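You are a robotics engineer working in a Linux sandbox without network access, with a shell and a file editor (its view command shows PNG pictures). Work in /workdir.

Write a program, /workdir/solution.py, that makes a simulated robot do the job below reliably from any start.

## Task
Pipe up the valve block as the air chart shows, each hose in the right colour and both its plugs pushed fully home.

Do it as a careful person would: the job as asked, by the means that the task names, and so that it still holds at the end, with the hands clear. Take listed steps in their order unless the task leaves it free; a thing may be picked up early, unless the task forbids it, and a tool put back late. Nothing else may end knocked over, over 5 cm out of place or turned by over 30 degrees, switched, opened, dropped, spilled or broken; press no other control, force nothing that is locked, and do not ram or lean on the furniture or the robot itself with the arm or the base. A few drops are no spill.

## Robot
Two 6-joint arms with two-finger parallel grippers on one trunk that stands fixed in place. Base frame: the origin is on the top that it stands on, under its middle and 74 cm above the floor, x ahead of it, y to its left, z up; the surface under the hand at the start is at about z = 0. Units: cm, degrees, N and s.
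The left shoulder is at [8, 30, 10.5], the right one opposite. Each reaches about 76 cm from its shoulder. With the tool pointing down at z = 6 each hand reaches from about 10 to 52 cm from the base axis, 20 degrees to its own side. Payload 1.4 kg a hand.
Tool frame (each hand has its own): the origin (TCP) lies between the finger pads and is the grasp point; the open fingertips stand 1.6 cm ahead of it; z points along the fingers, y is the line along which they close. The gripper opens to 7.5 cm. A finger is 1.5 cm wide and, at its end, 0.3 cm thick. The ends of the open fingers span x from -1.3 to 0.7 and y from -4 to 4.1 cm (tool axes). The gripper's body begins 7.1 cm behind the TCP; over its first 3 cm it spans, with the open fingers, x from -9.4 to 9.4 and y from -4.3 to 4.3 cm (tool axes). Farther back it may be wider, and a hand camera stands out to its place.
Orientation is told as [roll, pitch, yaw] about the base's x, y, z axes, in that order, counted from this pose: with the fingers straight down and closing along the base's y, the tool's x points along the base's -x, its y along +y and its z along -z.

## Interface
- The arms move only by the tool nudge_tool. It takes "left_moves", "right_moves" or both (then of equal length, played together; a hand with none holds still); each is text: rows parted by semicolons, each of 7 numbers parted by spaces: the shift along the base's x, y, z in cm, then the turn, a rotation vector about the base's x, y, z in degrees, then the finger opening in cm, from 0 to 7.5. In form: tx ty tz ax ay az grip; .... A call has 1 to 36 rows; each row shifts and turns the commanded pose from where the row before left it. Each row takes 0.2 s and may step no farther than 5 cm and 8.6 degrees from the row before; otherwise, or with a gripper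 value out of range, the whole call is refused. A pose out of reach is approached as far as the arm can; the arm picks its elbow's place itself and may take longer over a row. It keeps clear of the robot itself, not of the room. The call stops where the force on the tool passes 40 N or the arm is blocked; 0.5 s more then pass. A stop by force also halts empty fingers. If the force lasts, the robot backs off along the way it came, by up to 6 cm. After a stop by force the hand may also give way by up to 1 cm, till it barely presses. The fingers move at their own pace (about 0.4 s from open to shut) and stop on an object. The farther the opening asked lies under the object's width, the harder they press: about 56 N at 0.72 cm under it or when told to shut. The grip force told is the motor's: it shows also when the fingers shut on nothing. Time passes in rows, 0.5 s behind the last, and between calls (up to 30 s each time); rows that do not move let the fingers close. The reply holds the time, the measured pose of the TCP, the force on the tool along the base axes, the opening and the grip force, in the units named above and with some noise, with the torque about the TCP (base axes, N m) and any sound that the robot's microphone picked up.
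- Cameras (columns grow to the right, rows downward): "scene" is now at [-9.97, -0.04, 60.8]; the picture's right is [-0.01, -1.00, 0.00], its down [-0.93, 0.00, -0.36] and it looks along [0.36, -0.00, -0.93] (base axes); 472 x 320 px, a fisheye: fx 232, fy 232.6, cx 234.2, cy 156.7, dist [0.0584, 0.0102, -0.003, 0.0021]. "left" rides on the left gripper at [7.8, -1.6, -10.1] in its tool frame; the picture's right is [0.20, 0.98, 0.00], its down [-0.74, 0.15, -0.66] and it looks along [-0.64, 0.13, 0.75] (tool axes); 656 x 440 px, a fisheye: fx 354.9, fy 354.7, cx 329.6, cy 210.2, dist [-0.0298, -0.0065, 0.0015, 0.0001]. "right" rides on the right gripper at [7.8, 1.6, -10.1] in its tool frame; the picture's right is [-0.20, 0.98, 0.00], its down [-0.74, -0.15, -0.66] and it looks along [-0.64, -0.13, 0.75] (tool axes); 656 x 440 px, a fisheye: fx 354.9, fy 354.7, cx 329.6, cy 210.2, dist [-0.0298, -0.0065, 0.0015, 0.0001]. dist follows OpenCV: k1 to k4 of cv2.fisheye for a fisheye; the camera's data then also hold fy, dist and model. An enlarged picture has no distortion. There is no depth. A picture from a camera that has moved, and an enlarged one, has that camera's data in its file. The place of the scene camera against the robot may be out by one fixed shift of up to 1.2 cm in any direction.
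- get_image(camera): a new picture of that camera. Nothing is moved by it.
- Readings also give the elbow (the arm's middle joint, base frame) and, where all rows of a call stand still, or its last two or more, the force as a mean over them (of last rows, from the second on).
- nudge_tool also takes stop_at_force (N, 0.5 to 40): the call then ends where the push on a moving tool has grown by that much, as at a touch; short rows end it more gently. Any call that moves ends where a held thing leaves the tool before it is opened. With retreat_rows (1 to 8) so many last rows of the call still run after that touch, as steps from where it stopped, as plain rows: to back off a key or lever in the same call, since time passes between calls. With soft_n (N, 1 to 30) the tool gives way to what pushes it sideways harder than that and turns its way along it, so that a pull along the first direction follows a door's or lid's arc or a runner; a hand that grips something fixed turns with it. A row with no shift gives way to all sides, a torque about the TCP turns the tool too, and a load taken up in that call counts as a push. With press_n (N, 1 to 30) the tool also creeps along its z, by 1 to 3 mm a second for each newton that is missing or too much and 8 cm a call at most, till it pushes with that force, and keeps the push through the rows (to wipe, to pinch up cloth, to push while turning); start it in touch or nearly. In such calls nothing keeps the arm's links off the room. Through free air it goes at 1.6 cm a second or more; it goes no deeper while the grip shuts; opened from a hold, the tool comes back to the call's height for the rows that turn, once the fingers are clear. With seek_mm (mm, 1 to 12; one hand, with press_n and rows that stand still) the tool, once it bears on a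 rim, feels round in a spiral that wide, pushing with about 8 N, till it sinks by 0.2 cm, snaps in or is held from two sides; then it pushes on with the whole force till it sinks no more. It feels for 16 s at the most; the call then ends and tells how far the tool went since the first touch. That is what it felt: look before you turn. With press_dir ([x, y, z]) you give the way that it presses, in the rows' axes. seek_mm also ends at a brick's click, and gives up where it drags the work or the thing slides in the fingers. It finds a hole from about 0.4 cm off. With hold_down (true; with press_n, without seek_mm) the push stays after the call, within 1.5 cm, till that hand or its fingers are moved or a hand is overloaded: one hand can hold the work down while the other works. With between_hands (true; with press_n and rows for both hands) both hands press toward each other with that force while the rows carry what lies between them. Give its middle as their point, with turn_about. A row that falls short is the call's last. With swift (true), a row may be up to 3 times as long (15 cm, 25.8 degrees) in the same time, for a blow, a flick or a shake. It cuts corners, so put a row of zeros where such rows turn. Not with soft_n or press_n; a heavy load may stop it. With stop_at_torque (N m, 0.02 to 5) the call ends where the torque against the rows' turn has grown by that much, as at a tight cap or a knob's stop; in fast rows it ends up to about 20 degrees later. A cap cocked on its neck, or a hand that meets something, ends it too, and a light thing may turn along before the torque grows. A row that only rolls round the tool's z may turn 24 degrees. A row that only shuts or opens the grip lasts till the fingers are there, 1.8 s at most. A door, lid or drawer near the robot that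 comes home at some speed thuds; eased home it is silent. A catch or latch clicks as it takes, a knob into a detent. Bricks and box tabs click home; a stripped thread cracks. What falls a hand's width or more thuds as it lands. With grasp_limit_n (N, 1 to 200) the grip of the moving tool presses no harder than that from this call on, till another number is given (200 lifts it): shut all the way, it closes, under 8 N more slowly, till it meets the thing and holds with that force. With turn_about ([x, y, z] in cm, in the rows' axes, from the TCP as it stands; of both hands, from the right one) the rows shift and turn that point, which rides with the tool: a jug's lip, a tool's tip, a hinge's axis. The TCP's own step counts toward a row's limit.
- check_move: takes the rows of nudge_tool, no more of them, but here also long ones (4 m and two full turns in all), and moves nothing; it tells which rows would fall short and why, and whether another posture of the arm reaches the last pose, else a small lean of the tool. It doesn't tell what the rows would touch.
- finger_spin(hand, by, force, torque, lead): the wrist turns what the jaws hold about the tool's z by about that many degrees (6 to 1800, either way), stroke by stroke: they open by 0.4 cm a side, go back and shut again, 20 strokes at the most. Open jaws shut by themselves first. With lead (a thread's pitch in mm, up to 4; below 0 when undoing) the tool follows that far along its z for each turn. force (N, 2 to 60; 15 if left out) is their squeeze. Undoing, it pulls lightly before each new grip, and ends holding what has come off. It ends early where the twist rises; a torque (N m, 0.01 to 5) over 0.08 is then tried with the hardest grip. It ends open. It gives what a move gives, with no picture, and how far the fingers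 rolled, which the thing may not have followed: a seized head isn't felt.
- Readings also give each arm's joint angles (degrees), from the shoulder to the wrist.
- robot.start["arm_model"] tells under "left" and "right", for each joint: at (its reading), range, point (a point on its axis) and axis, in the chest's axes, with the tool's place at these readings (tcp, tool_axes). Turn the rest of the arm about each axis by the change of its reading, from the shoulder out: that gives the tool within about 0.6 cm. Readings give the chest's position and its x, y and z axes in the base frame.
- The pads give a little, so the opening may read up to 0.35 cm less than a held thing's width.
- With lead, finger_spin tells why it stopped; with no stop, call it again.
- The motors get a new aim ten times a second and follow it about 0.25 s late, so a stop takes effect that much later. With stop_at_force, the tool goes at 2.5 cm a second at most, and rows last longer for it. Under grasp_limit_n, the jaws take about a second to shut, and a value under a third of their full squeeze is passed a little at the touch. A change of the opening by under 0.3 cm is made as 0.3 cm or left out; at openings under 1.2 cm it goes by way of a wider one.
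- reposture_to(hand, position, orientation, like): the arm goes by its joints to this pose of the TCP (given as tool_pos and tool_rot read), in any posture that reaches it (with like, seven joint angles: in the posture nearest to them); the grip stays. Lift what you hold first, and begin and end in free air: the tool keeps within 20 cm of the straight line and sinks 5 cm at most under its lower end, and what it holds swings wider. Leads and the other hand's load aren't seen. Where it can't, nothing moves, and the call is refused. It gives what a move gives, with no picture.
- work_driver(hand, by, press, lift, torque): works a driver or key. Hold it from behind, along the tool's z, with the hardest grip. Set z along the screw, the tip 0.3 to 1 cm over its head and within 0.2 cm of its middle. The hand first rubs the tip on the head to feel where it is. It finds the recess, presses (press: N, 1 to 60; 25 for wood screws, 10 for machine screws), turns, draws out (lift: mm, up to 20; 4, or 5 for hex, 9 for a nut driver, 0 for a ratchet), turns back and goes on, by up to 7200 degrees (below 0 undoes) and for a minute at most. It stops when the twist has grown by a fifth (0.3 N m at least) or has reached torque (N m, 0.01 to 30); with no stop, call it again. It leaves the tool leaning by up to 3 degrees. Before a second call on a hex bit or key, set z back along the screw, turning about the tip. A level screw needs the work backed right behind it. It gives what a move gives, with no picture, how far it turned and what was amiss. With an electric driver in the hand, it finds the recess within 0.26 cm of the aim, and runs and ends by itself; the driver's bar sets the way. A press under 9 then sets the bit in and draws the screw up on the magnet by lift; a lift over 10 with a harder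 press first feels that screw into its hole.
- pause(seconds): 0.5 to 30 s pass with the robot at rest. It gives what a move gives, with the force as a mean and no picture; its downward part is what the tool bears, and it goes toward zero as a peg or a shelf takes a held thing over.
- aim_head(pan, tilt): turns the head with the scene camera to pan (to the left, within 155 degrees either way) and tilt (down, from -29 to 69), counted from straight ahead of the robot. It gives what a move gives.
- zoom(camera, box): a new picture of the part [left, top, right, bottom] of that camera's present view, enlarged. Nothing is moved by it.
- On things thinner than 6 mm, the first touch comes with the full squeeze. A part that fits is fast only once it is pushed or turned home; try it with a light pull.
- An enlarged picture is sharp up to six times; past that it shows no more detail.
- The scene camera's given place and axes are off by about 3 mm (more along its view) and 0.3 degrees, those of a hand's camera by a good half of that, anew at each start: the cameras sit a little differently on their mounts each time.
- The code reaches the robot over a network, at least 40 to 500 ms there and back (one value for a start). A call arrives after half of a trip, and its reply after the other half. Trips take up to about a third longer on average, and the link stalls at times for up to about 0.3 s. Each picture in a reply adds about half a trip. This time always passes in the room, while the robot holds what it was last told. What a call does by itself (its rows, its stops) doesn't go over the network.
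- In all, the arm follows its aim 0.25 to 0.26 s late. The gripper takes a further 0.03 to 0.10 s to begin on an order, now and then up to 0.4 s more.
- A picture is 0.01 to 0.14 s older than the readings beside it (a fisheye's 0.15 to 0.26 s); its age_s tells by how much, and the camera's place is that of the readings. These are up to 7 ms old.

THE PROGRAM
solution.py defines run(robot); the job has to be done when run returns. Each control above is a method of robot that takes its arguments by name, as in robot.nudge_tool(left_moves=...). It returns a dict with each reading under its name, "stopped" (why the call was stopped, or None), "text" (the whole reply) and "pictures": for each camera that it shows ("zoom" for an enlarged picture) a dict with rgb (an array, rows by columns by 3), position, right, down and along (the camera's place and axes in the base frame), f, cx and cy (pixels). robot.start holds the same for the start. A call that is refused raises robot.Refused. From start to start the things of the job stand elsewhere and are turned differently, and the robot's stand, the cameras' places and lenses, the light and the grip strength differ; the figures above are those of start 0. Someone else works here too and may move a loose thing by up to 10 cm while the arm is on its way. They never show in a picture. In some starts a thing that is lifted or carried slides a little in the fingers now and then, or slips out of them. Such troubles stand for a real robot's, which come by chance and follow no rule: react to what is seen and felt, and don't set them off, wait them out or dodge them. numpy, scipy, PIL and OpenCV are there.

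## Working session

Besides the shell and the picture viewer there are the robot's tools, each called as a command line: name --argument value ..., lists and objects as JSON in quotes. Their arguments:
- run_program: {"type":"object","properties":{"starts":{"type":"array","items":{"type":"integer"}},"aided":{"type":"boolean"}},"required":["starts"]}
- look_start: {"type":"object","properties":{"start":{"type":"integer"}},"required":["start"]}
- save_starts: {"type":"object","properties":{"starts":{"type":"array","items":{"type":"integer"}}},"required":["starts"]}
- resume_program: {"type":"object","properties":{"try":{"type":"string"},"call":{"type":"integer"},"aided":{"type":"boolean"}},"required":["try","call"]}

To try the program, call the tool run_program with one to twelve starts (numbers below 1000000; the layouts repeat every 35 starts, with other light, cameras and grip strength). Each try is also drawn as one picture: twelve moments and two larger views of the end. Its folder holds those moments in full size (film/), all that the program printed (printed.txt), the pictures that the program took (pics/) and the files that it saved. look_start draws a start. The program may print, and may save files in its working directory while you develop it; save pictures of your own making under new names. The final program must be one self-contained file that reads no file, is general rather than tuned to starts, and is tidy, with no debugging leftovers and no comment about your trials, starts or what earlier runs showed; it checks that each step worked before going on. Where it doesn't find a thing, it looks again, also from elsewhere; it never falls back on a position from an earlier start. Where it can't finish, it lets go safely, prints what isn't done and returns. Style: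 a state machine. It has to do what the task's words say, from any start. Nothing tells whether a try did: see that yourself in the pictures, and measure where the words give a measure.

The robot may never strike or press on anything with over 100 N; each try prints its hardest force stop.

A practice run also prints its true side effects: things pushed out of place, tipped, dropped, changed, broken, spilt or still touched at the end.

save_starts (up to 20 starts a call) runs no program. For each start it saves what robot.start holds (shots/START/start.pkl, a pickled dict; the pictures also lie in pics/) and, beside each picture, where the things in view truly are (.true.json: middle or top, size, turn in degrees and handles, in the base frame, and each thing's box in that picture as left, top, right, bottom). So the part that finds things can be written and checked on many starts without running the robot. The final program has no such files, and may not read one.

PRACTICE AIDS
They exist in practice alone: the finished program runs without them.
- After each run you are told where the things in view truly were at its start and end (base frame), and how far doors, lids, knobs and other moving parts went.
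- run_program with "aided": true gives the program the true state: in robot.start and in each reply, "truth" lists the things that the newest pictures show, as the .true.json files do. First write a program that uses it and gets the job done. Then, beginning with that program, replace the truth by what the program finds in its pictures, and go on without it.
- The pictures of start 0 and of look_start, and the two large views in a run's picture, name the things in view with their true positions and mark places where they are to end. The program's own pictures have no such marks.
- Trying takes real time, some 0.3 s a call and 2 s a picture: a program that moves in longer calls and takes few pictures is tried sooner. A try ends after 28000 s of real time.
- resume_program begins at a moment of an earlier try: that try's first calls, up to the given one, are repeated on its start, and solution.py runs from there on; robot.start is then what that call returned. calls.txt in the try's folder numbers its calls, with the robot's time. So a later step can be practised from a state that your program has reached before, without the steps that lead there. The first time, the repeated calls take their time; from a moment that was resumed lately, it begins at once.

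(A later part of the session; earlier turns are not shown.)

```bash
cd /workdir/dev; cat src/p6* src/p7*
```

```text
# ---------------------------------------------------------------- the robot

HARDEST_PUSH = 30.0


class Snag(Exception):
    """A step did not work out; the job backs off and plans again."""


class Rig:
    """The robot's controls in terms of poses."""

    def __init__(self, robot):
        self.robot = robot
        self.take(robot.start)
        self.grip = {side: 7.5 for side in SIDES}
        self.lens = {name: Picture(data) for name, data in robot.start["pictures"].items()}
        self.mount = {side: self.pose[side].inverse() @ self.lens[side].pose for side in SIDES}
        self.head_aim, self.head_shift = None, np.zeros(3)

    def take(self, reading):
        self.reading = reading
        self.pose = {side: Pose(np.array(reading[side + "_tool_pos"], float), Rotation.from_euler(
            "xyz", reading[side + "_tool_rot"], degrees=True).as_matrix() @ TOOL_DOWN) for side in SIDES}

    def width(self, side):
        return self.reading[side + "_grip_width"]

    def outline(self):
        """Balls that fill the lower parts of both arms."""
        balls = []
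        for side, base in ARM_BASE.items():
            shoulder = base + SHOULDER[1] * UP
            balls += [(middle, 3.6) for middle in np.linspace(base, shoulder, 6)]
            balls += [(middle, 2.9) for middle in np.linspace(shoulder, self.reading[side + "_elbow"], 14)]
        return balls

    def aim_head(self, pan, tilt):
        if self.head_aim == (pan, tilt):
            return
        self.head_aim = (pan, tilt)
        self.robot.aim_head(pan=pan, tilt=tilt)
        self.take(self.robot.pause(seconds=0.5))
        self.lens["scene"] = Picture(self.robot.get_image(camera="scene")["pictures"]["scene"])

    def hand_picture(self, side, around=None):
        """A picture from a hand camera, enlarged on points in the tool's frame if given."""
        if around is None:
            picture = self.lens[side] = Picture(self.robot.get_image(camera=side)["pictures"][side])
        else:
            picture = self.zoom(side, self.lens[side].pixels(around, self.mount[side]))
        self.pose[side] = picture.pose @ self.mount[side].inverse()
        return picture

    def head_picture(self, around):
        picture = self.zoom("scene", self.lens["scene"].pixels(around - self.head_shift))
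        picture.pose = picture.pose.shifted(self.head_shift)
        return picture

    def zoom(self, camera, pixels):
        lens = self.lens[camera]
        pixels = pixels.reshape(-1, 2)
        low = np.clip(pixels.min(axis=0), 0, lens.size - 20)
        high = np.clip(pixels.max(axis=0), low + 16, lens.size - 1)
        reply = self.robot.zoom(camera=camera, box=[int(v) for v in (*low, *high)])
        return Picture(reply["pictures"]["zoom"], lens.gains)

    @staticmethod
    def steps(last, path, stride):
        """Rows of shift and turn that lead from a pose through a list of others."""
        rows = []
        for pose in path:
            shift, turn = pose.pos - last.pos, spin_of(pose.rot @ last.rot.T)
            count = int(np.ceil(max(np.linalg.norm(shift) / stride, np.linalg.norm(turn) / 8.0, 0.5)))
            rows += [np.concatenate([shift, turn]) / count] * count
            last = pose
        return rows

    def play(self, rows, **options):
        """Plays rows for one or both hands; returns why the robot stopped, if it did."""
        length = max(len(r) for r in rows.values())
        for first in range(0, length, 36):
            for side, moves in rows.items():
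                moves = (moves + [np.zeros(6)] * length)[first:min(first + 36, length)]
                options[side + "_moves"] = "; ".join(
                    " ".join(f"{v:.3f}" for v in (*move, self.grip[side])) for move in moves)
            self.take(self.robot.nudge_tool(**options))
            if self.reading["stopped"] or "out of reach" in self.reading["text"]:
                return self.reading["stopped"] or "a pose is out of reach"
        return None

    def follow(self, paths, stride=4.0, rest=1, **options):
        """Leads hands through lists of poses; raises Snag if the move is cut short."""
        rows = {side: self.steps(self.pose[side], path, stride) + [np.zeros(6)] * rest for side, path in paths.items()}
        stopped = self.play(rows, **options)
        if stopped:
            raise Snag(stopped)
        for side, path in paths.items():
            error = path[-1].inverse() @ self.pose[side]
            if np.linalg.norm(error.pos) > 2.5 or np.linalg.norm(spin_of(error.rot)) > 8.0:
                raise Snag("the hand did not arrive")

    def feel(self, side, path, stride):
        """Leads a hand slowly through a list of poses until it touches something."""
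        self.play({side: self.steps(self.pose[side], path, stride)}, stop_at_force=5)

    def set_grip(self, side, opening):
        self.grip[side] = opening
        self.play({side: [np.zeros(6)] * 2})


class Thrust:
    """A straight push or pull on the held plug that allows for the give of the joints."""

    def __init__(self, rig, side, tip, direction):
        self.rig, self.side, self.tip, self.direction = rig, side, tip, direction
        self.start = self.aim = rig.pose[side]
        self.force = 0.0
        self.snapped = False

    def travel(self):
        return (self.rig.pose[self.side].place(self.tip) - self.start.place(self.tip)) @ self.direction

    def bear(self, force, lead):
        """Asks for `force`, a little ahead of where the tip is; False if it must not be raised further."""
        rig, side = self.rig, self.side
        pose = self.start.shifted((self.travel() + lead) * self.direction)
        aim = strained(side, pose, pose.place(self.tip), force * self.direction)
        stopped = rig.play({side: rig.steps(self.aim, [aim], 0.6) + [np.zeros(6)] * 2})
        self.snapped |= "snap" in rig.reading["text"]
        note("   bear", force, "travel", self.travel())  # DEV
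        felt = -np.dot(rig.reading[side + "_contact_force"], self.direction)
        lost = stopped or (force > 13.0 and felt < 4.0)
        self.aim, self.force = (rig.pose[side], 0.0) if lost else (aim, force)
        return not lost and felt < HARDEST_PUSH

    def rise(self, *forces):
        """Bears with each force in turn, until a snap is heard."""
        return all(self.bear(force, 0.1) for force in forces if not self.snapped)

    def relax(self):
        if self.force:
            self.bear(0.0, -0.015 * self.force)


# ---------------------------------------------------------------- the job

HEAD_AIMS = [(0, 52), (10, 58), (-10, 58), (0, 46)]
TABLE_TILES = [(20.0, 62.0), (-22.0, 22.0), (-58.0, -20.0)]
JAW_VIEW = sheet(PAD, AHEAD, LEFT, 2.6, 2.6, 2.6)
JAW_SHAPES = [[(x, sign * y, z) for x, z, outer in ((0.6, 1.6, 1.7), (0.6, -4.6, 3.8), (-9.4, -5.3, 3.8))
               for y in (1.5, outer)] for sign in (-1, 1)] + [
    list(itertools.product((-0.4, -9.4), (-4.3, 4.3), (-5.7, -8.0)))]
INSPECTION = np.array([-STANDOFF, 0.0, -1.15])
PROBES = [(0.0, 0.11), (0.0, 0.11), (0.0, -0.04), (0.0, 0.11), (0.0, 0.28), (0.15, 0.11)]
MOST_MOVES = 60
MOST_SNAGS = 6


def box_round(point, half):
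    return point + np.array(list(itertools.product((-half, half), (-half, half), (-half / 2, half / 2))))


def nominal_hold(colour):
    """A well-taken plug in the tool's frame."""
    return plug_in_port(ORIGIN, 0, colour, 0.0).moved(port_grip(ORIGIN, 0, 0.0).inverse())


@dataclass
class Trip:
    """What is known during one move, from leaving the parking place to coming back."""
    move: Move
    pickup: Pose = None
    held: Plug = None
    drift: Pose = None
    misses: int = 0
    snags: int = 0


class Job:
    """The state machine. Each state does its step, checks it and returns the next state."""

    def __init__(self, robot):
        self.rig = Rig(robot)
        self.jig = self.lines = self.face_marks = self.chart_marks = self.head_aim = None
        self.table = self.room = self.trip = None
        self.hoses, self.seated, self.free, self.home = [], [], set(), {}
        self.earlier = {colour: [] for colour in COLOURS}
        self.history = History()

    def run(self):
        state = self.unfold
        while state is not None:
            note("STATE", state.__name__)  # DEV
            self.rig.robot.tag = state.__name__  # DEV
            try:
                state = state()
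            except Exception as snag:
                note("SNAG", snag, "" if isinstance(snag, Snag) else "BUG " + __import__("traceback").format_exc())  # DEV
                state = self.after_snag(snag)

    @property
    def side(self):
        return self.trip.move.side

    @property
    def hand(self):
        return self.rig.pose[self.side]

    def go(self, path, **options):
        self.rig.follow({self.side: path}, **options)

    # Looking and planning.

    def unfold(self):
        self.rig.follow({side: way_to_park(side, self.rig.pose[side]) for side in SIDES})
        return self.locate if self.head_aim is None else self.look_again

    def table_pictures(self):
        return [self.rig.head_picture(np.array([[x, y, 0.0] for x in (5.0, 44.0) for y in span]))
                for span in TABLE_TILES]

    def face_pictures(self, jig):
        return [self.rig.head_picture(jig.place([[0.0, y + dy, z] for dy in (-11.5, 11.5) for z in (-2.0, 5.0)]))
                for y in (21.0, 0.0, -26.0)]

    def locate(self):
        rig = self.rig
        for aim in HEAD_AIMS:
            rig.aim_head(*aim)
            rough = find_jig_roughly(self.table_pictures())
            if rough is None:
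                continue
            faces = self.face_pictures(rough)
            jig = refine_jig(faces, rough)
            if jig is None:
                continue
            chart = rig.head_picture(jig.place([CHART_FOOT + y * LEFT - height * CHART_DOWN
                                                for y in (-24.0, 24.0) for height in (-2.0, 31.0)]))
            self.lines = read_chart(chart, faces, jig)
            if self.lines:
                self.face_marks, self.chart_marks = face_landmarks(faces, jig), chart_landmarks(chart, jig)
                rig.head_shift = (PORT_Z - jig.pos[2]) * UP
                self.jig = jig.shifted(rig.head_shift)
                note("jig", self.jig.pos, bearing(jig.rot[:, 0]), rig.head_shift, self.lines)  # DEV
                self.head_aim = aim
                return self.survey
        return self.give_up("the valve block or its chart could not be made out")

    def check_fittings(self):
        """Finds the plugs that sit in fittings. `home` holds the least depth at which each counts as home."""
        self.rig.aim_head(*self.head_aim)
        faces = self.face_pictures(self.jig)
        self.seated = []
        in_use = {port: line.colour for line in self.lines for port in line.ports if port not in self.free}
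        for port, colour in in_use.items():
            picture = best_view(faces, self.jig.place(port_point(port)))
            depth = seated_depth(picture, self.jig, port, colour)
            note("port", port, depth, "bore", find_bore(picture, self.jig.inverse() @ picture.pose, port, 0.2)[1], "collar", seated_depth.debug, self.home.get(port, "-"))  # DEV
            if find_bore(picture, self.jig.inverse() @ picture.pose, port, 0.2)[1] > 0.73:
                self.free.add(port)
                self.home.pop(port, None)
            elif depth is not None:
                self.seated.append(plug_in_port(self.jig, port, colour, min(depth, HOME_DEPTH)))
                least = self.home.pop(port, np.inf)
                if depth >= least:
                    self.home[port] = max(least, depth - 0.11)
            elif port in self.home:
                self.seated.append(plug_in_port(self.jig, port, colour, HOME_DEPTH))
        return self.survey if self.undone() else self.finish

    def undone(self):
        return [line for line in self.lines if any(port not in self.home for port in line.ports)]

    def survey(self):
        self.table = TableMap(self.table_pictures(), np.array([22.0, 2.0]), 23.0, 64.0)
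        self.table.blank(self.rig.outline())
        self.hoses = map_hoses(self.table, self.jig, self.lines, self.seated, self.earlier)
        self.room = Room(self.jig, self.table, [plug.port for plug in self.seated])
        note_survey(self)  # DEV
        return self.plan

    def plan(self):
        self.history.moves += 1
        if self.history.moves > MOST_MOVES:
            return self.give_up("too many moves have failed")
        planner = Planner(self.room, self.lines, self.hoses, self.history)
        pushes = (planner.push_for(plug) for plug in self.seated if plug.port not in self.home)
        move = next(filter(None, pushes), None) or planner.next_move()
        self.history.fruitless += 1
        if move is None:
            return self.look_again
        note("MOVE", move.kind, move.cost, move.side, move.plug.colour, move.plug.middle, bearing(move.plug.axis), "port", move.port, move.style, "grip", move.grip.pos, tool_angles(move.grip.rot), "goal", move.goal and move.goal.pos, "laid", move.laid and move.laid.middle)  # DEV
        self.trip = Trip(move)
        return self.approach

    def look_again(self):
        self.rig.aim_head(*HEAD_AIMS[self.history.moves % len(HEAD_AIMS)])
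        return self.survey

    # Taking a plug or a hose.

    def approach(self):
        move = self.trip.move
        self.rig.grip[self.side] = OPENING
        self.go(joined(self.side, [self.hand, parking_poses(self.side)[0], move.way_in[0]]) + move.way_in[1:])
        return {"fit": self.take_plug, "shift": self.take_hose, "push": self.regrip}[move.kind]

    def table_offset(self, point):
        """How far from its place in the map the hand camera sees what lies round a point."""
        picture = self.rig.hand_picture(self.side)
        for shape in JAW_SHAPES:
            cv2.fillConvexPoly(picture.rgb, cv2.convexHull(np.int32(picture.pixels(self.hand.place(shape)))), 0)
        near = TableMap([picture], point, 7.0, 7.0)
        note("offset", *self.table.offset_of(near, 3.5))  # DEV
        return self.table.offset_of(near, 3.5)

    def sight(self, guess, reach):
        picture = self.rig.hand_picture(self.side, self.hand.local(box_round(guess.middle, 4.0)))
        plug = sight_loose_plug(picture, guess, reach)
        note("sight", plug.middle, bearing(plug.axis), plug.axis[2], plug.score, "moved", plug.middle - guess.middle)  # DEV
        return plug

    def take_plug(self):
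        move = self.trip.move
        offset, _ = self.table_offset(move.plug.at(PLUG_LENGTH))
        plug = self.sight(move.plug.moved(ORIGIN.shifted(offset)), 2.4)
        eye = self.rig.lens[self.side].pose.pos
        alike = [other for hose in self.hoses if hose.colour == plug.colour for other in hose.loose() if other.score]
        if max(alike, key=lambda other: unit(other.middle + offset - eye) @ unit(plug.middle - eye)) is not move.plug:
            raise Snag("another plug lies where this one should")
        if plug.score < 0.4 or np.linalg.norm(plug.middle - move.plug.middle) > 4.5:
            raise Snag("the plug is not where it was")
        for height in (2.2, 0.7, 0.7):
            hover = plug_grip(plug, *move.style).shifted(height * UP)
            if height < 1.0 and np.linalg.norm(hover.pos - self.hand.pos) < 0.25:
                break
            self.go([hover], stride=1.0, stop_at_force=10)
            closer = self.sight(plug, 1.0)
            if closer.score < 0.25:
                raise Snag("the plug has gone out of sight")
            plug = closer if closer.score > 0.4 else plug
        self.rig.set_grip(self.side, 2.0)
        self.rig.feel(self.side, [plug_grip(plug, *move.style)], 0.15)
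        note("at grip", self.hand.local(plug.at(GRIP_BACK)) - PAD)  # DEV
        self.rig.set_grip(self.side, 0.0)
        self.trip.pickup, self.trip.held = self.hand, nominal_hold(plug.colour)
        self.check_width()
        return self.carry

    def check_width(self):
        if not 0.95 < self.rig.width(self.side) < 1.55:
            raise Snag("the fingers do not hold a plug's body")

    def take_hose(self):
        """Straddles the hose and closes in two steps, each with the fingertips on the table."""
        move = self.trip.move
        offset, agreement = self.table_offset(move.grip.pos)
        if agreement < 0.48:
            raise Snag("the hose is not where it was")
        along = heading(tool_angles(move.grip.rot)[0])
        offset -= 0.5 * (offset @ along) * along
        self.go([move.grip.shifted(offset + 2.8 * UP)], stride=1.5)
        for opening in (1.3, 0.0):
            self.rig.feel(self.side, [move.grip.shifted(offset - 1.0 * UP)], 0.25)
            self.rig.set_grip(self.side, opening)
        self.trip.pickup = self.hand
        if not 0.08 < self.rig.width(self.side) < 1.55:
            raise Snag("the fingers have missed the hose")
        return self.shift

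    def shift(self):
        *path, goal = self.trip.move.way_across
        self.history.shifts.append(self.trip.move)
        self.lay_down(path, goal.shifted(self.trip.pickup.pos - self.trip.move.grip.pos))
        return self.release

    def lay_down(self, path, goal):
        self.go(path + [goal.shifted(1.5 * UP)], stride=2.0, stop_at_force=12)
        self.rig.feel(self.side, [goal], 0.25)

    # Fitting a plug.

    def carry(self):
        self.go(self.trip.move.way_across, stride=2.0, stop_at_force=12)
        return self.inspect

    def inspect(self):
        """Measures how the plug sits in the fingers, against the plain wall under the fitting."""
        trip = self.trip
        self.check_width()
        self.steer(self.locate_hand(), self.lined_up(INSPECTION))
        picture = self.rig.hand_picture(self.side, JAW_VIEW)
        seen = sight_held_plug(picture, trip.held.moved(self.hand), self.hand.rot[:, 1], 5.0)
        held = seen.moved(self.hand.inverse())
        pitch, seat = turn_onto(nominal_hold(held.colour).axis, held.axis)[1], held.at(GRIP_BACK) - PAD
        note("held", seat, "along", seat @ held.axis, "pitch", pitch, held.score, collar_colour(picture, seen))  # DEV
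        if held.score < 0.25 or collar_colour(picture, seen) != held.colour:
            raise Snag("the plug in the fingers is not the one that was meant")
        if not -9.0 < pitch < 11.0 or np.linalg.norm(seat) > 1.1 or seat @ held.axis < -0.8:
            raise Snag("the plug sits badly in the fingers")
        trip.held = held
        return self.align

    def locate_hand(self):
        """The hand's true pose in the jig's frame."""
        trip = self.trip
        picture = self.rig.hand_picture(self.side)
        known = [trip.drift @ picture.pose] if trip.drift else []
        for guesses in (known, camera_guesses(picture, self.jig.inverse() @ picture.pose, self.face_marks)):
            fits = [fit_camera(picture, guess, self.face_marks, self.chart_marks) for guess in guesses]
            camera, support = max(fits, key=itemgetter(1), default=(None, 0))
            note("   support", [fit[1] for fit in fits])  # DEV
            if support >= 8:
                trip.drift = camera @ picture.pose.inverse()
                return trip.drift @ self.hand
        raise Snag("the hand camera cannot make out the fittings")

    def steer(self, tool, want, gain=1.0):
        """Moves the hand from its true pose in the jig's frame toward another."""
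        want = tool.toward(want, gain)
        turn = self.jig.rot @ want.rot @ tool.rot.T @ self.jig.rot.T
        self.go([Pose(self.hand.pos + self.jig.rot @ (want.pos - tool.pos), turn @ self.hand.rot)], stride=0.6, rest=2)

    def tip_offset(self, tool):
        offset = tool.place(self.trip.held.at(0.0)) - port_point(self.trip.move.port)
        note("   tip", offset, "tilt", turn_onto(AHEAD, tool.rot @ self.trip.held.axis), "tool", tool_angles(tool.rot))  # DEV
        return offset

    def lined_up(self, tip):
        """The hand's pose that holds the plug square to its fitting with its tip at a given offset.
        The less the plug stands out, the more the fingers must lean to clear the block."""
        held, level = self.trip.held, tool_axes(0.0)
        lean = tool_angles(spin(turn_onto(level @ held.axis, AHEAD)) @ level)[1]
        overhang = (held.at(GRIP_BACK) - PAD) @ held.axis
        rot = tool_axes(0.0, max(lean, np.interp(overhang, (-0.7, 0.0), (LEAN, LEAN - 6.0))))
        return Pose(port_point(self.trip.move.port) + tip - rot @ held.at(0.0), rot)

    def align(self):
        target = np.array([0.0, *PROBES[self.trip.misses]])
        tool = self.locate_hand()
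        self.tip_offset(tool)  # DEV
        for gap, gain in [(2.0, 1.0), (1.0, 1.0), (0.5, 0.9)] + [(0.25, 0.7)] * 6:
            self.steer(tool, self.lined_up(target - gap * AHEAD), gain)
            tool = self.locate_hand()
            error = self.tip_offset(tool) - target
            if gap < 0.6 and error[0] > -0.55 and np.linalg.norm(error[1:]) < 0.09:
                break
        if np.linalg.norm(error[1:]) > 0.4 or error[0] < -1.0:
            raise Snag("the plug cannot be lined up with its fitting")
        return self.push

    def push(self):
        """Pushes ever harder until the plug snaps home, or turns out to have missed the bore."""
        trip = self.trip
        self.free.discard(trip.move.port)
        thrust = Thrust(self.rig, self.side, trip.held.at(0.0), self.jig.rot[:, 0])
        try:
            if self.depth() < 0.0:
                thrust.bear(0.0, 0.2 - self.depth())
            firm = thrust.rise(3.0, 6.0, 9.0, 11.5)
            if firm and self.seen_depth() > 0.25:
                firm = thrust.rise(14.0, 16.0, 18.0, 20.0)
                if firm and not thrust.snapped and 0.7 < self.seen_depth() < 1.45:
                    firm = thrust.rise(22.0, 24.0, 26.0)
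            if firm and thrust.snapped:
                thrust.bear(thrust.force + 1.0, 0.0)
        finally:
            thrust.relax()
        depth = self.seen_depth()
        note("RESULT", thrust.snapped, depth)  # DEV
        if depth > (1.1 if thrust.snapped else 1.35):
            self.home[trip.move.port] = 1.49 if trip.move.kind == "fit" else 1.3
            trip.move.plug.port = trip.move.port
            self.history.fruitless = 0
            dev_tug(self)  # DEV
            return self.release
        trip.misses += 3 if depth > 0.7 else 1
        if trip.misses >= len(PROBES):
            raise Snag("the plug does not go home")
        self.back_out()
        return self.inspect

    def seen_depth(self):
        return self.tip_offset(self.locate_hand())[0]

    def depth(self):
        return (self.trip.drift @ self.hand).place(self.trip.held.at(0.0))[0]

    def back_out(self):
        """Draws the held plug straight back from its fitting."""
        if self.depth() > 0.3:
            thrust = Thrust(self.rig, self.side, self.trip.held.at(0.0), -self.jig.rot[:, 0])
            for force in (2.0, 4.0, 6.0, 8.0, 10.0, 12.0):
                if self.depth() > 0.0:
                    thrust.bear(force, 0.3)
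            thrust.relax()
        self.go([self.hand.shifted(-max(STANDOFF + self.depth(), 0.0) * self.jig.rot[:, 0])], stride=0.7)

    def regrip(self):
        """Takes hold of a plug that sits in its fitting but is not home."""
        trip = self.trip
        plug = trip.move.plug.moved(self.jig.inverse())
        want = plug_grip(plug).shifted(-0.1 * AHEAD)
        for back in (3.0, 1.2, 0.0, 0.0):
            self.steer(self.locate_hand(), want.shifted(-back * want.rot[:, 2]))
        self.rig.set_grip(self.side, 0.0)
        trip.held = plug.moved(self.locate_hand().inverse())
        trip.pickup = port_grip(self.jig, trip.move.port, -STANDOFF).shifted((BODY_R + 0.3 - PORT_Z) * UP)
        self.check_width()
        return self.push

    def release(self):
        self.rig.set_grip(self.side, OPENING)
        if self.trip.drift:
            self.rig.play({self.side: self.rig.steps(self.hand, [self.hand.shifted(-3.0 * self.hand.rot[:, 2])], 1.0)})
        return self.withdraw

    def withdraw(self):
        path = self.room.way_out(self.side, self.hand)
        self.go(path + joined(self.side, [path[-1]] + parking_poses(self.side)))
        self.trip = None
        return self.check_fittings

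    # Mishaps and endings.

    def after_snag(self, snag):
        trip = self.trip
        if trip is None:
            self.history.moves += 5
            return self.give_up(snag) if self.history.moves > MOST_MOVES else self.unfold
        trip.snags += 1
        if trip.snags == 1:
            self.history.failed.append(trip.move)
        if trip.snags > MOST_SNAGS:
            return self.give_up(snag)
        holding = trip.pickup and self.rig.grip[self.side] == 0.0 and self.rig.width(self.side) > 0.08
        if holding and trip.snags < 3:
            return self.put_back if trip.snags == 1 else self.put_down
        return self.release

    def put_back(self):
        """Lays what the hand holds down where it was taken, by the way that it came."""
        trip = self.trip
        if trip.drift:
            self.back_out()
        way = [trip.pickup] + trip.move.way_across
        nearest = int(np.argmin([np.linalg.norm(pose.pos - self.hand.pos) for pose in way]))
        if np.linalg.norm(self.hand.pos - trip.pickup.pos) > 1.5:
            self.lay_down(way[1:nearest][::-1], trip.pickup.shifted(0.2 * UP))
        return self.release

    def put_down(self):
        """Lowers what the hand holds where it is."""
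        self.rig.feel(self.side, [self.hand.shifted((self.trip.pickup.pos - self.hand.pos) * UP)], 0.4)
        return self.release

    def finish(self):
        print("All hoses are fitted.")

    def give_up(self, reason):
        missing = ", ".join(f"{line.colour} hose" for line in self.undone()) if self.lines else "all hoses"
        print(f"Stopping, as {reason}. Not done: {missing}.")
        return self.let_go

    def let_go(self):
        for side in SIDES:
            if self.rig.grip[side] == 0.0:
                self.rig.set_grip(side, OPENING)


def run(robot):
    robot = Rec(robot)  # DEV
    try:  # DEV
        Job(robot).run()  # DEV
    finally:  # DEV
        robot.save()  # DEV
    return  # DEV
    Job(robot).run()
```

```bash
cd /workdir/dev; cat src/p5*
```

```text
# ---------------------------------------------------------------- planning

GRIP_BACK = 3.35
PAD = np.array([0.0, 0.0, 1.1])
FINGER_END = np.array([0.3, 0.0, 1.6])
OPENING = 2.8
STANDOFF = 3.5
LIFT = 7.0
LEAST_MARGIN = 3.0
STIFF_LENGTH = 8.5
BEND_R = 9.0
GRIP_STYLES = [(turn, roll) for turn in (0, -15, 15) for roll in (0, -14, 14)]
HOSE_STYLES = [(turn, *tilt) for turn in (0, 180) for tilt in ((8, 0), (22, 0), (36, 0), (8, -21), (8, 21))]
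LOOKOUTS = [np.array([x, y, z]) for x, y, z in (
    (0, 0, 5.0), (-2, 0, 5.0), (0, 0, 7.0), (2, 0, 5.0), (0, -2.5, 6.0), (0, 2.5, 6.0), (-4, 0, 5.0), (-3, 0, 7.0),
    (0, 0, 9.0), (0, 0, 3.5), (-2.5, 0, 3.5))]
JIG_BOXES = [([-0.3, -41.0, -5.0], [30.0, 37.0, -3.7]), ([0.0, -37.0, -5.0], [30.0, 36.0, 4.6]),
             ([1.5, -41.0, -5.0], [30.0, 37.0, 6.9]), ([2.8, -41.0, -5.0], [30.0, 37.0, 8.6]),
             ([17.0, -26.0, -5.0], [30.0, 26.0, 35.0])]
ROBOT_COLUMNS = np.array([(0.0, 0.0, 5.3, 60.0)] + [
    (base[0], base[1] + aside, 3.7, top)
    for base in ARM_BASE.values() for aside, top in ((0, 16.0), (-6.5, 2.0), (6.5, 2.0))])


def hand_points(side):
    """The outline of the gripper with its camera and wrist, in the tool's frame."""
    fingers = [np.linspace([tip, sign * (OPENING / 2 + 0.3), 1.6], [root, sign * (OPENING / 2 + 2.0), -5.3], 6)
               for tip, root in ((0.7, 1.4), (-1.3, -9.4)) for sign in (-1, 1)]
    rail = itertools.product((1.4, -4.0, -9.4), (-4.3, 0.0, 4.3), (-7.1, -10.1))
    wrist = itertools.product((0.0, -8.8), (-4.0, 4.0), (-15.0, -22.0))
    camera = np.array([8.8, -1.8 * SIDES[side], -11.2]) + list(itertools.product((-2.0, 0.0, 2.0), repeat=3))
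    return np.vstack([*fingers, list(rail), list(wrist), camera])


HAND = {side: hand_points(side) for side in SIDES}


def plug_grip(plug, turn=0.0, roll=0.0):
    """The hand's pose that holds a plug by its body, with the camera over the hose."""
    pitch = np.clip(np.degrees(np.arcsin(plug.axis[2])), -7.0, 7.0)
    rot = tool_axes(bearing(plug.axis) + turn, LEAN + pitch, roll)
    return Pose(plug.at(GRIP_BACK) - rot @ PAD, rot)


def hose_grip(point, along, turn, lean, roll):
    """The hand's pose whose fingertips reach the table on either side of a hose.
    Of a rolled hand's fingers, the lower one is nearer to the hose."""
    rot = tool_axes(bearing(along) + turn, lean, roll)
    return Pose(np.append(point[:2], -0.45) - rot @ FINGER_END + rot[2, 1] * rot[:, 1], rot)


def port_grip(jig, port, depth):
    return plug_grip(plug_in_port(jig, port, None, depth))


def polar_pose(side, radius, outward, height=TRAVEL_Z, lean=30.0):
    azimuth = SIDES[side] * outward
    return Pose(ARM_BASE[side] + radius * heading(azimuth) + height * UP, tool_axes(azimuth, lean))


def joined(side, poses):
    return [pose for start, goal in zip(poses, poses[1:]) for pose in swung(side, start, goal)]


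def parking_poses(side):
    return [polar_pose(side, 30.0, 100.0), polar_pose(side, 39.0, 135.0)]


def way_to_park(side, start):
    yaw, lean, roll = tool_angles(start.rot)
    top = Pose(np.append(start.pos[:2], max(TRAVEL_Z, start.pos[2])), tool_axes(yaw, max(lean, 12.0), roll))
    return straight(start, top) + joined(side, [top] + parking_poses(side))


def turning_pose(side, pose, radius=24.0):
    """A high pose in which the arm swings round its base to where it faces `pose`."""
    return polar_pose(side, radius, SIDES[side] * bearing(pose.place(WRIST) - ARM_BASE[side]), 17.0)


class Room:
    """What the hands must keep clear of, and the ways that do."""

    def __init__(self, jig, table, seated):
        self.jig = jig
        boxes = JIG_BOXES + [port_point(port) + [[-3.3, -0.7, -0.7], [0.0, 0.7, 0.7]] for port in seated]
        totes = jig.local(table.points[table.totes > 0])
        for sign in SIDES.values():
            tote = totes[sign * totes[:, 1] > 42.0]
            if len(tote):
                boxes.append(([*tote[:, :2].min(axis=0) - 0.8, -5.0], [70.0, tote[:, 1].max() + 0.8, 3.2]))
        self.lows, self.highs = np.array(boxes).swapaxes(0, 1)

    def clearance(self, side, pose):
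        """The free space round a hand, less what its true pose may be off by."""
        points = pose.place(HAND[side])[:, None]
        local = self.jig.local(points)
        boxes = np.linalg.norm(np.maximum(np.maximum(self.lows - local, local - self.highs), 0.0), axis=-1)
        columns = np.maximum(np.linalg.norm(points[..., :2] - ROBOT_COLUMNS[:, :2], axis=-1) - ROBOT_COLUMNS[:, 2],
                             points[..., 2] - ROBOT_COLUMNS[:, 3])
        slack = 0.2 + 0.07 * np.linalg.norm(HAND[side], axis=1)
        own = min((columns.min(axis=1) - slack).min(), np.linalg.norm((pose.pos - ARM_BASE[side])[:2]) - 14.3)
        return min((boxes.min(axis=1) - slack).min(), 3.0 * own)

    def awkwardness(self, side, pose):
        """From 0 for an easy pose to about 5 for a tight one; infinite if it cannot be taken."""
        clearance = self.clearance(side, pose)
        margin = min(joint_margin(side, pose), joint_margin(side, pose.shifted(4.0 * UP))) if clearance > 0 else 0.0
        if margin < LEAST_MARGIN:
            return np.inf
        return 2.0 * ramp(margin, 18.0, LEAST_MARGIN) + 2.5 * ramp(clearance, 1.5, 0.0)

    def passable(self, side, path, room, floor):
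        return all(pose.pos[2] > floor and self.clearance(side, pose) > room and joint_margin(side, pose) > 1.5
                   for pose in path)

    def way_in(self, side, grip):
        """Poses that lead from the turning pose to a lookout over `grip`, or None."""
        for offset in LOOKOUTS:
            lookout = grip.shifted(offset)
            if not self.passable(side, [lookout], 1.8, 0.0):
                continue
            for rise, radius in itertools.product((4.0, 2.0, 0.0), (24.0, 30.0, 19.0)):
                above = lookout.shifted(rise * UP)
                turning = turning_pose(side, above, radius)
                path = [turning] + swung(side, turning, above) + [lookout]
                if self.passable(side, path, 1.6, lookout.pos[2] - 0.5):
                    return path
        return None

    def way_out(self, side, start):
        """Poses that lead from `start` up to a turning pose."""
        lifted = start.shifted(2.0 * UP)
        way = self.way_in(side, start)
        if way is None:
            top = lifted if joint_margin(side, lifted) > 1.5 else start
            return [top] + swung(side, top, turning_pose(side, top))
        return [start.toward(way[-1], 0.2).toward(lifted, 0.7)] + way[::-1]

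    def way_across(self, side, start, goal):
        """Poses that lift something from `start`, carry it over and lower it to `goal`, or None."""
        for height, back in itertools.product((LIFT + 1.5, LIFT - 0.5), (0.0, 3.0, 6.0)):
            first, last = (Pose(np.append(pose.pos[:2], height), pose.rot) for pose in (start, goal))
            via = first.shifted(-back * AHEAD)
            for across in (straight(via, last), swung(side, via, last)):
                if self.passable(side, [first, via], 0.0, 0.0) and self.passable(side, across[1:], 0.7, 6.0):
                    return [first, via] + across + [goal]
        return None


@dataclass
class Move:
    """One trip of a hand: it fits a plug, pushes home a half-fitted one, or only shifts a hose."""
    kind: str
    cost: float
    side: str
    plug: Plug
    grip: Pose
    goal: Pose = None
    port: int = None
    style: tuple = (0.0, 0.0)
    laid: Plug = None
    way_in: list = None
    way_across: list = None


class History:
    """The moves so far, so that what did not work is not simply tried again."""

    def __init__(self):
        self.failed, self.shifts = [], []
        self.moves = self.fruitless = 0

    def setback(self, kind, side, place, port=None):
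        """The cost of trying again what has failed before at this place or fitting."""
        return sum((2.0 + 2.5 * (move.side == side)) * (np.linalg.norm(move.grip.pos - place) < 3.0)
                   + (port is not None and (move.side, move.port) == (side, port))
                   for move in self.failed if move.kind == kind)

    def staleness(self, plug, laid):
        """The cost of sending a plug the same way again from the same place."""
        return sum(5.0 * ramp(np.linalg.norm(move.laid.middle - laid.middle), 10.0, 3.0) for move in self.shifts
                   if move.plug.colour == plug.colour and np.linalg.norm(move.plug.middle - plug.middle) < 4.0)


def elbow_room(clutter, points):
    """The free space round some points; what hangs above the table takes more of it."""
    return (gaps(clutter, points) - 0.4 * (clutter[:, 2] - MAP_Z)).min()


def body_of(plug):
    return plug.at(np.array([[1.6], [2.6], [3.6], [4.4]]))


def crowding(clutter, plug):
    return 9.0 * ramp(elbow_room(clutter, body_of(plug)), 2.1, 0.9)


def straying(hose, shift):
    """The cost of moving a hose's plugs out to the sides, toward the table's edge or behind the parked arms."""
    def beyond(point):
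        return max(abs(point[1]) - np.interp(point[0], (12.0, 18.0), (35.0, 46.0)), 0.0)

    change = sum(beyond(plug.middle + shift) - beyond(plug.middle) for plug in hose.loose())
    return max(2.0 * change, 0.3 * change)


def curling(hose, plug, port):
    """The cost of fitting a hose's second plug from the wrong side, which leaves a curl in it."""
    seats = [other.port for other in hose.plugs if other.port is not None]
    return sum(4.0 for seat in seats if plug.axis[1] * (PORT_Y[port] - PORT_Y[seat]) < 0 and plug.axis[0] < 0.85)


def nearness(jig, points):
    """From 0 to 1, how close to the blocks points lie, where hanging hoses keep the fingers out."""
    return ramp(jig.local(points)[:, 0], -15.0, -5.0)


def shut_in(jig, points, ports, margin):
    """From 0 to 1, how hard points are to get at once a hose joins two fittings."""
    y = jig.local(points)[:, 1]
    return (nearness(jig, points) * (y > PORT_Y[max(ports)] - margin) * (y < PORT_Y[min(ports)] + margin)).max()


def loop_of(jig, line):
    """Roughly where the hose of a line will lie once it is fitted."""
    first, last = PORT_Y[list(line.ports)]
    depth = np.sqrt(max(2 * (HOSE_LENGTH[line.colour] / np.pi) ** 2 - (first - last) ** 2 / 4, 25.0))
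    angles = np.linspace(0.0, np.pi, 60)
    return jig.place(np.column_stack([HOME_DEPTH - PLUG_LENGTH - depth * np.sin(angles),
                                      last + (first - last) * np.cos(angles / 2) ** 2,
                                      (MAP_Z - PORT_Z) * np.sin(angles)]))


def tied_plug(seat, bend, slack):
    """Where the free plug lies if a hose leaves its fitting, bends by an angle and runs straight on."""
    length, out, arc = HOSE_LENGTH[seat.colour], bearing(-seat.axis), np.radians(abs(bend))
    corner = seat.at(PLUG_LENGTH + 0.1 * length) + 2 * BEND_R * np.sin(arc / 2) * heading(out + bend / 2)
    middle = corner + (0.9 * length + 1.5 - BEND_R * arc - slack) * heading(out + bend)
    return Plug(seat.colour, np.append(middle[:2], BODY_R), heading(out + bend))


def layings(plug, other):
    """Ways to lay down one plug of a hose, each with where it may spring to and a cost of its own."""
    if other.port is not None:
        for bend, slack in itertools.product(range(-110, 111, 5), (0.0, 4.0, 8.0)):
            yield tied_plug(other, bend, slack), tied_plug(other, 0.94 * bend, 0.4 * slack), 0.25 * slack
        return
    for x, y, extra in itertools.product(np.arange(12.0, 29.0, 3.0), np.arange(-24.0, 25.0, 4.0), (0, -25, 25)):
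        middle = np.array([x, plug.middle[1] + y, BODY_R])
        before, after = plug.middle - other.middle, middle - other.middle
        laid = Plug(plug.colour, middle, heading(bearing(plug.axis) + bearing(after) - bearing(before) + extra))
        sprung = Plug(plug.colour, middle + 0.35 * (before - after), unit(2 * laid.axis + plug.axis))
        yield laid, sprung, 0.1 * max(np.linalg.norm(before) - np.linalg.norm(after), 0.0) + abs(extra) / 30.0


class Planner:
    """Chooses the next move: one hose at a time, and first those that others would cover."""

    def __init__(self, room, lines, hoses, history):
        self.room, self.lines, self.hoses, self.history = room, lines, hoses, history
        self.port_costs = {(side, port): room.awkwardness(side, port_grip(room.jig, port, -STANDOFF))
                           + ramp(joint_margin(side, port_grip(room.jig, port, HOME_DEPTH)), 25.0, 10.0) * 3.0
                           for side in SIDES for port in range(len(PORT_Y))}

    def next_move(self):
        """An easy fit if there is one, else a shift that makes it easy, else any fit."""
        shift_cost, options = 5.5 + self.history.fruitless, collections.defaultdict(list)
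        for hose, plug, port, bias in self.wanted():
            fits = list(self.fits(hose, plug, port))
            easy = [move for move in fits if move.cost < shift_cost]
            options[bias + min((move.cost for move in easy), default=0.0)].append(easy)
            options[bias + shift_cost].append(self.shifts(hose, plug, port))
            options[bias + shift_cost + 20.0].append(fits)
        moves = (self.first_passable(itertools.chain(*options[rank])) for rank in sorted(options))
        return next(filter(None, moves), None)

    def first_passable(self, moves):
        for move in sorted(moves, key=lambda move: move.cost)[:40]:
            move.way_across = move.way_across or self.room.way_across(move.side, move.grip, move.goal)
            move.way_in = move.way_across and self.room.way_in(move.side, move.grip)
            if move.way_in:
                return move
        return None

    def wanted(self):
        """The plugs that may be fitted next: each with its hose, its fitting and a bias."""
        taken = {plug.port for hose in self.hoses for plug in hose.plugs}
        begun = {hose.colour for hose in self.hoses if len(hose.loose()) == 1}
        for hose, line in itertools.product(self.hoses, self.lines):
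            ports = [port for port in line.ports if port not in taken]
            if line.colour != hose.colour or len(ports) != len(hose.loose()):
                continue
            if len(ports) == 1 and any(plug.port in line.ports for plug in hose.plugs):
                yield hose, hose.loose()[0], ports[0], 5.0 * self.history.fruitless - 40.0
            elif len(ports) == 2 and hose.colour not in begun:
                ends = list(zip(sorted(hose.plugs, key=lambda plug: -plug.middle[1]), ports))
                snarls = [self.snarl(hose, plug, port) for plug, port in ends]
                for (plug, port), snarl in zip(ends, snarls):
                    yield hose, plug, port, self.hindrance(hose, line) + snarl - min(snarls)

    def hindrance(self, hose, line):
        """The cost of fitting a hose before the other loose ones: it may shut them in, bury their
        plugs, or drag them along from underneath."""
        jig, loop = self.room.jig, loop_of(self.room.jig, line)
        cost = 2.5 * ramp(hose.path[:, 0].mean(), 34.0, 14.0)
        for other in self.hoses:
            if other is not hose and other.loose():
                bodies = [body_of(plug) for plug in other.loose()]
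                points = np.vstack([other.path, *bodies])
                cost += (6.0 + 0.2 * np.ptp(loop[:, 1])) * shut_in(jig, points, line.ports, 2.0)
                cost += sum((3.0 + 3.0 * nearness(jig, body).max()) * ramp(elbow_room(loop, body), 3.2, 1.0)
                            for body in bodies)
                cost += 3.0 * (gaps(hose.covered, points) < 0.8).any()
        return cost

    def snarl(self, hose, plug, port):
        """The cost of beginning a hose with this plug: the hose may hook round what lies across it,
        and its other plug may be left shut in."""
        jig, other = self.room.jig, hose.other(plug)
        hooks = (jig.local(hose.covered)[:, 1] - PORT_Y[port]) * np.sign(plug.middle[1] - other.middle[1])
        tail = np.vstack([hose.path_from(other)[:10], body_of(other)])
        trapped = [shut_in(jig, tail, [end.port for end in each.plugs], 5.0) for each in self.hoses if not each.loose()]
        return 0.6 * hooks.max(initial=0.0) * nearness(jig, hose.covered).max(initial=0.0) + 9.0 * max(trapped, default=0.0)

    def clutter(self, hose, plug=None):
        """Points of all that lies about, but for a hose, or for a plug and the hose just behind it."""
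        points = [other.path for other in self.hoses if other is not hose] + [
            other.at(np.arange(0.0, PLUG_LENGTH, 0.5)[:, None])
            for each in self.hoses for other in each.plugs if other is not plug]
        return np.vstack(points + ([hose.path_from(plug)[14:]] if plug else []))

    def fits(self, hose, plug, port):
        """Moves that fit a plug; none if it is hidden, or if it might be the end of another hose."""
        open_lines = (sum(line.colour == hose.colour for line in self.lines)
                      - sum(other.colour == hose.colour and not other.loose() for other in self.hoses))
        if not plug.score or (len(hose.loose()) == 1 and open_lines > 1 and hose.verdict < 1):
            return
        common = (crowding(self.clutter(hose, plug), plug) + curling(hose, plug, port) + 0.01 * abs(PORT_Y[port])
                  + 2.0 * ramp(plug.score, 0.7, 0.3))
        for side, style in itertools.product(SIDES, GRIP_STYLES):
            grip = plug_grip(plug, *style)
            cost = (common + np.abs(style).sum() / 15.0 + self.history.setback("fit", side, grip.pos, port)
                    + self.room.awkwardness(side, grip) + self.port_costs[side, port])
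            if np.isfinite(cost):
                yield Move("fit", cost, side, plug, grip, port_grip(self.room.jig, port, -STANDOFF), port, style)

    def push_for(self, plug):
        grip, standoff = plug_grip(plug), port_grip(self.room.jig, plug.port, -STANDOFF)
        costs = {side: self.port_costs[side, plug.port] + self.history.setback("push", side, grip.pos) for side in SIDES}
        return self.first_passable(Move("push", cost, side, plug, grip, port=plug.port, way_across=[standoff])
                                   for side, cost in costs.items() if np.isfinite(cost))

    def resting_places(self, hose, plug, port):
        """Places where a plug would be easy to take, or else nearer to its fitting; each with its cost.
        The longer nothing is fitted, the more the choice varies."""
        whims, clutter = np.random.default_rng(self.history.moves), self.clutter(hose, plug)
        for laid, sprung, cost in layings(plug, hose.other(plug)):
            distance = np.linalg.norm(laid.middle - plug.middle)
            if distance < 4.0 or min(laid.middle[0], sprung.middle[0]) < 6.0:
                continue
            outcomes = [sprung] + [laid.moved(ORIGIN.shifted(slip * AHEAD)) for slip in (-1.5, 1.5)]
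            eases = [np.minimum([self.room.awkwardness(side, plug_grip(each)) for each in outcomes],
                                (8.0, np.inf, np.inf)).mean() + self.port_costs[side, port] for side in SIDES]
            cost += min(*eases, 7.0 + 0.2 * np.linalg.norm(self.room.jig.local(laid.middle) - port_point(port)))
            cost += np.mean([crowding(clutter, each) for each in [laid] + outcomes]) + 0.06 * distance
            cost += straying(hose, laid.middle - plug.middle) + curling(hose, laid, port)
            cost += self.history.staleness(plug, laid)
            yield cost + whims.uniform(0.0, np.clip(self.history.fruitless - 2, 0, 4)), laid

    def lays(self, places, back, style):
        """Goals that steer a plug to its places. Far back, the hose is too limp to do that well."""
        for cost, laid in places:
            goal = hose_grip(laid.at(PLUG_LENGTH + back), laid.axis, *style)
            yield cost + 0.6 * max(back - STIFF_LENGTH, 0.0), laid, goal

    def drags(self, hose, plug, grip):
        """Goals that only draw a plug along behind the hand."""
        for length, veer in itertools.product((10.0, 6.0), (0.0, -40.0, 40.0)):
            pull = ORIGIN.shifted(length * heading(bearing(grip.pos - plug.middle) + veer))
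            laid, goal = plug.moved(pull), pull @ grip
            cost = 13.0 - length / 2 + abs(veer) / 40.0 + 0.2 * abs(goal.pos[0] - 22.0)
            yield cost + straying(hose, pull.pos) + self.history.staleness(plug, laid), laid, goal

    def shifts(self, hose, plug, port):
        """Moves that take a hose behind its plug and lay the plug somewhere else."""
        path, clutter = hose.path_from(plug), self.clutter(hose)
        places = sorted(self.resting_places(hose, plug, port), key=itemgetter(0))
        for index, side, style in itertools.product(range(4, min(len(path) - 2, 44), 2), SIDES, HOSE_STYLES):
            rest = (len(path) - index) * TRACE_STEP
            back = max((index + 1) * TRACE_STEP, HOSE_LENGTH[plug.colour] - rest)
            grip = hose_grip(path[index], path[index - 2] - path[index + 2], *style)
            common = (self.room.awkwardness(side, grip) + self.history.setback("shift", side, grip.pos) + 0.25 * back
                      + style[1] / 30.0 + abs(style[2]) / 10.0 + 9.0 * ramp(elbow_room(clutter, path[[index]]), 2.4, 1.0))
            if path[index, 2] > 1.5 or not np.isfinite(common):
                continue
            tether = rest - 2.5 if len(hose.loose()) == 1 else np.inf
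            drags = sorted(self.drags(hose, plug, grip), key=itemgetter(0))
            ways = heapq.merge(self.lays(places, back, style), drags, key=itemgetter(0))
            moves = (Move("shift", common + cost, side, plug, grip, goal.shifted(0.9 * UP), laid=laid)
                     for cost, laid, goal in ways
                     if np.linalg.norm(goal.pos - path[-1]) < tether and self.room.awkwardness(side, goal) < 3.0)
            yield from itertools.islice(moves, 2)
```

```bash
cd /workdir/runs/021_start154; ls; ls film | head -20; awk -F'[][ ]' '$2>=341 && $2<=353' log.txt | cut -c1-220; echo ...; awk -F'[][ ]' '$2>=513 && $2<=668' log.txt | grep -E "RESULT|held|STATE" | cut -c1-200
```

```text
calls.txt
film
film.png
log.txt
pics
printed.txt
rec.pkl
solution.py
00_0s.png
01_43s.png
02_99s.png
03_150s.png
04_260s.png
05_368s.png
06_579s.png
07_811s.png
08_1014s.png
09_1193s.png
10_1479s.png
11_1688s.png
[341 579s p148]   hose blue [1, 2] 0
[341 579s p148]   hose orange [6, 7] 0
[341 579s p148]   hose blue [(16.7, -0.9, -150, 1.0), (13.8, 27.0, 135, 0.97)] 1
[341 579s p148]   hose orange [(37.9, -35.1, -60, 0.96), (23.5, 0.3, 105, 0.92)] 1
[341 579s p148]   hose white [4, (23.5, -9.1, -75, 0.87)] 1
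[341 579s p148]   TRUE b(36.8,28.0,4.5) b(13.9,26.7,0.6) b(36.8,18.0,4.5) b(16.5,-1.2,0.7) o(36.8,2.0,4.5) o(23.4,0.1,0.7) o(36.8,-8.0,4.5) o(37.6,-35.0,0.7) w(36.8,10.0,4.5) w(23.4,-9.2,0.6)
[341 579s p148] STATE plan
[341 579s p148] MOVE shift 11.58 right white [23.54 -9.13  0.7 ] -75.00 port None (0.0, 0.0) grip [20.39  4.47  1.18] [88.51  8.    0.  ] goal [ 24.22 -11.77   2.08] laid [ 28.09 -26.18   0.7 ]
[341 579s p148] STATE approach
[342 591s p148]    . right n 36 [25.5, -14.38, 17.42] [0.3, -29.5, 37.9] F [0.7, 0.7, 1.9] w 2.77  
[343 596s p148]    . right n 19 [20.36, 4.37, 6.37] [-0.4, -7.8, 88.0] F [0.2, 0.2, -0.2] w 2.77  
[343 596s p148] STATE take_hose
[344 596s p149] offset [-0.89  1.09  0.  ] 0.78
[345 597s p149]    . right n 3 [19.65, 5.04, 3.95] [-0.2, -7.9, 89.2] F [1.5, 0.0, 1.1] w 2.77  
[346 600s p149]    . right n 16 [19.59, 5.06, 1.98] [-0.2, -8.2, 89.1] F [-1.0, -3.3, -0.2] w 2.77 {'stop_at_force': 5} ["stopped in row 11 (right hand): the force on the tool changed by as much as was asked; the command
[347 601s p149]    . right n 2 [19.58, 5.06, 1.99] [-0.2, -8.2, 89.0] F [-0.28, -0.78, 0.13] w 1.27  
[348 602s p149]    . right n 8 [19.61, 5.1, 1.97] [-0.2, -8.2, 89.0] F [-1.0, -3.1, 0.7] w 1.27 {'stop_at_force': 5} ["stopped in row 3 (right hand): the force on the tool changed by as much as was asked; the commanded p
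[349 604s p149]    . right n 2 [19.59, 5.11, 1.99] [-0.2, -8.3, 89.0] F [-0.29, -1.37, 0.11] w 0.34  
[349 604s p149] STATE shift
[350 616s p149]    . right n 23 [24.3, -8.65, 4.61] [-3.3, -13.0, 107.2] F [2.5, 5.9, 1.4] w 0.34 {'stop_at_force': 12} 
[350 616s p149] SNAG the hand did not arrive 
[350 616s p149] STATE put_back
[351 628s p149]    . right n 22 [18.52, 2.54, 3.58] [4.0, -2.9, 86.8] F [0.3, -0.3, 1.0] w 0.33 {'stop_at_force': 12} 
[351 628s p149] SNAG the hand did not arrive 
[351 628s p149] STATE put_down
[352 629s p149]    . right n 4 [18.34, 2.41, 2.06] [4.1, -2.7, 86.8] F [-0.5, -0.7, 0.6] w 0.33 {'stop_at_force': 5} 
[352 629s p149] STATE release
[353 630s p149]    . right n 2 [18.34, 2.51, 1.97] [4.0, -2.9, 86.8] F [-0.17, -0.9, 0.7] w 2.83  
[353 630s p149] STATE withdraw
...
[513 919s p210] STATE plan
[513 919s p210] STATE approach
[515 936s p210] STATE take_plug
[524 945s p214] STATE carry
[525 961s p214] STATE inspect
[528 964s p216] held [ 0.09 -0.12  0.62] along 0.28 pitch -3.80 0.53 blue
[528 964s p216] STATE align
[537 971s p221] STATE push
[545 983s p223] RESULT False -0.19
[546 985s p223] STATE inspect
[549 987s p225] held [-0.01 -0.09  0.77] along 0.44 pitch -4.10 0.55 blue
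[549 987s p225] STATE align
[560 996s p231] STATE push
[568 1007s p233] RESULT False -0.02
[569 1009s p233] STATE inspect
[572 1011s p235] held [-0.03 -0.09  0.81] along 0.48 pitch -4.40 0.54 blue
[572 1011s p235] STATE align
[581 1019s p240] STATE push
[589 1030s p242] RESULT False 0.02
[590 1032s p242] STATE inspect
[593 1034s p244] held [-0.03 -0.09  0.81] along 0.47 pitch -4.40 0.54 blue
[593 1034s p244] STATE align
[604 1044s p250] STATE push
[612 1055s p252] RESULT False 0.02
[613 1057s p252] STATE inspect
[616 1059s p254] held [-0.02 -0.1   0.79] along 0.45 pitch -5.00 0.54 blue
[616 1059s p254] STATE align
[625 1067s p259] STATE push
[633 1078s p261] RESULT False -0.00
[634 1080s p261] STATE inspect
[637 1083s p263] held [-0.02 -0.09  0.76] along 0.42 pitch -5.90 0.54 blue
[637 1083s p263] STATE align
[648 1092s p269] STATE push
[659 1109s p271] RESULT True 1.59
[659 1109s p271] STATE release
[661 1112s p271] STATE withdraw
[662 1119s p271] STATE check_fittings
[665 1119s p274] STATE survey
[668 1119s p277] STATE plan
[668 1119s p277] STATE approach
```

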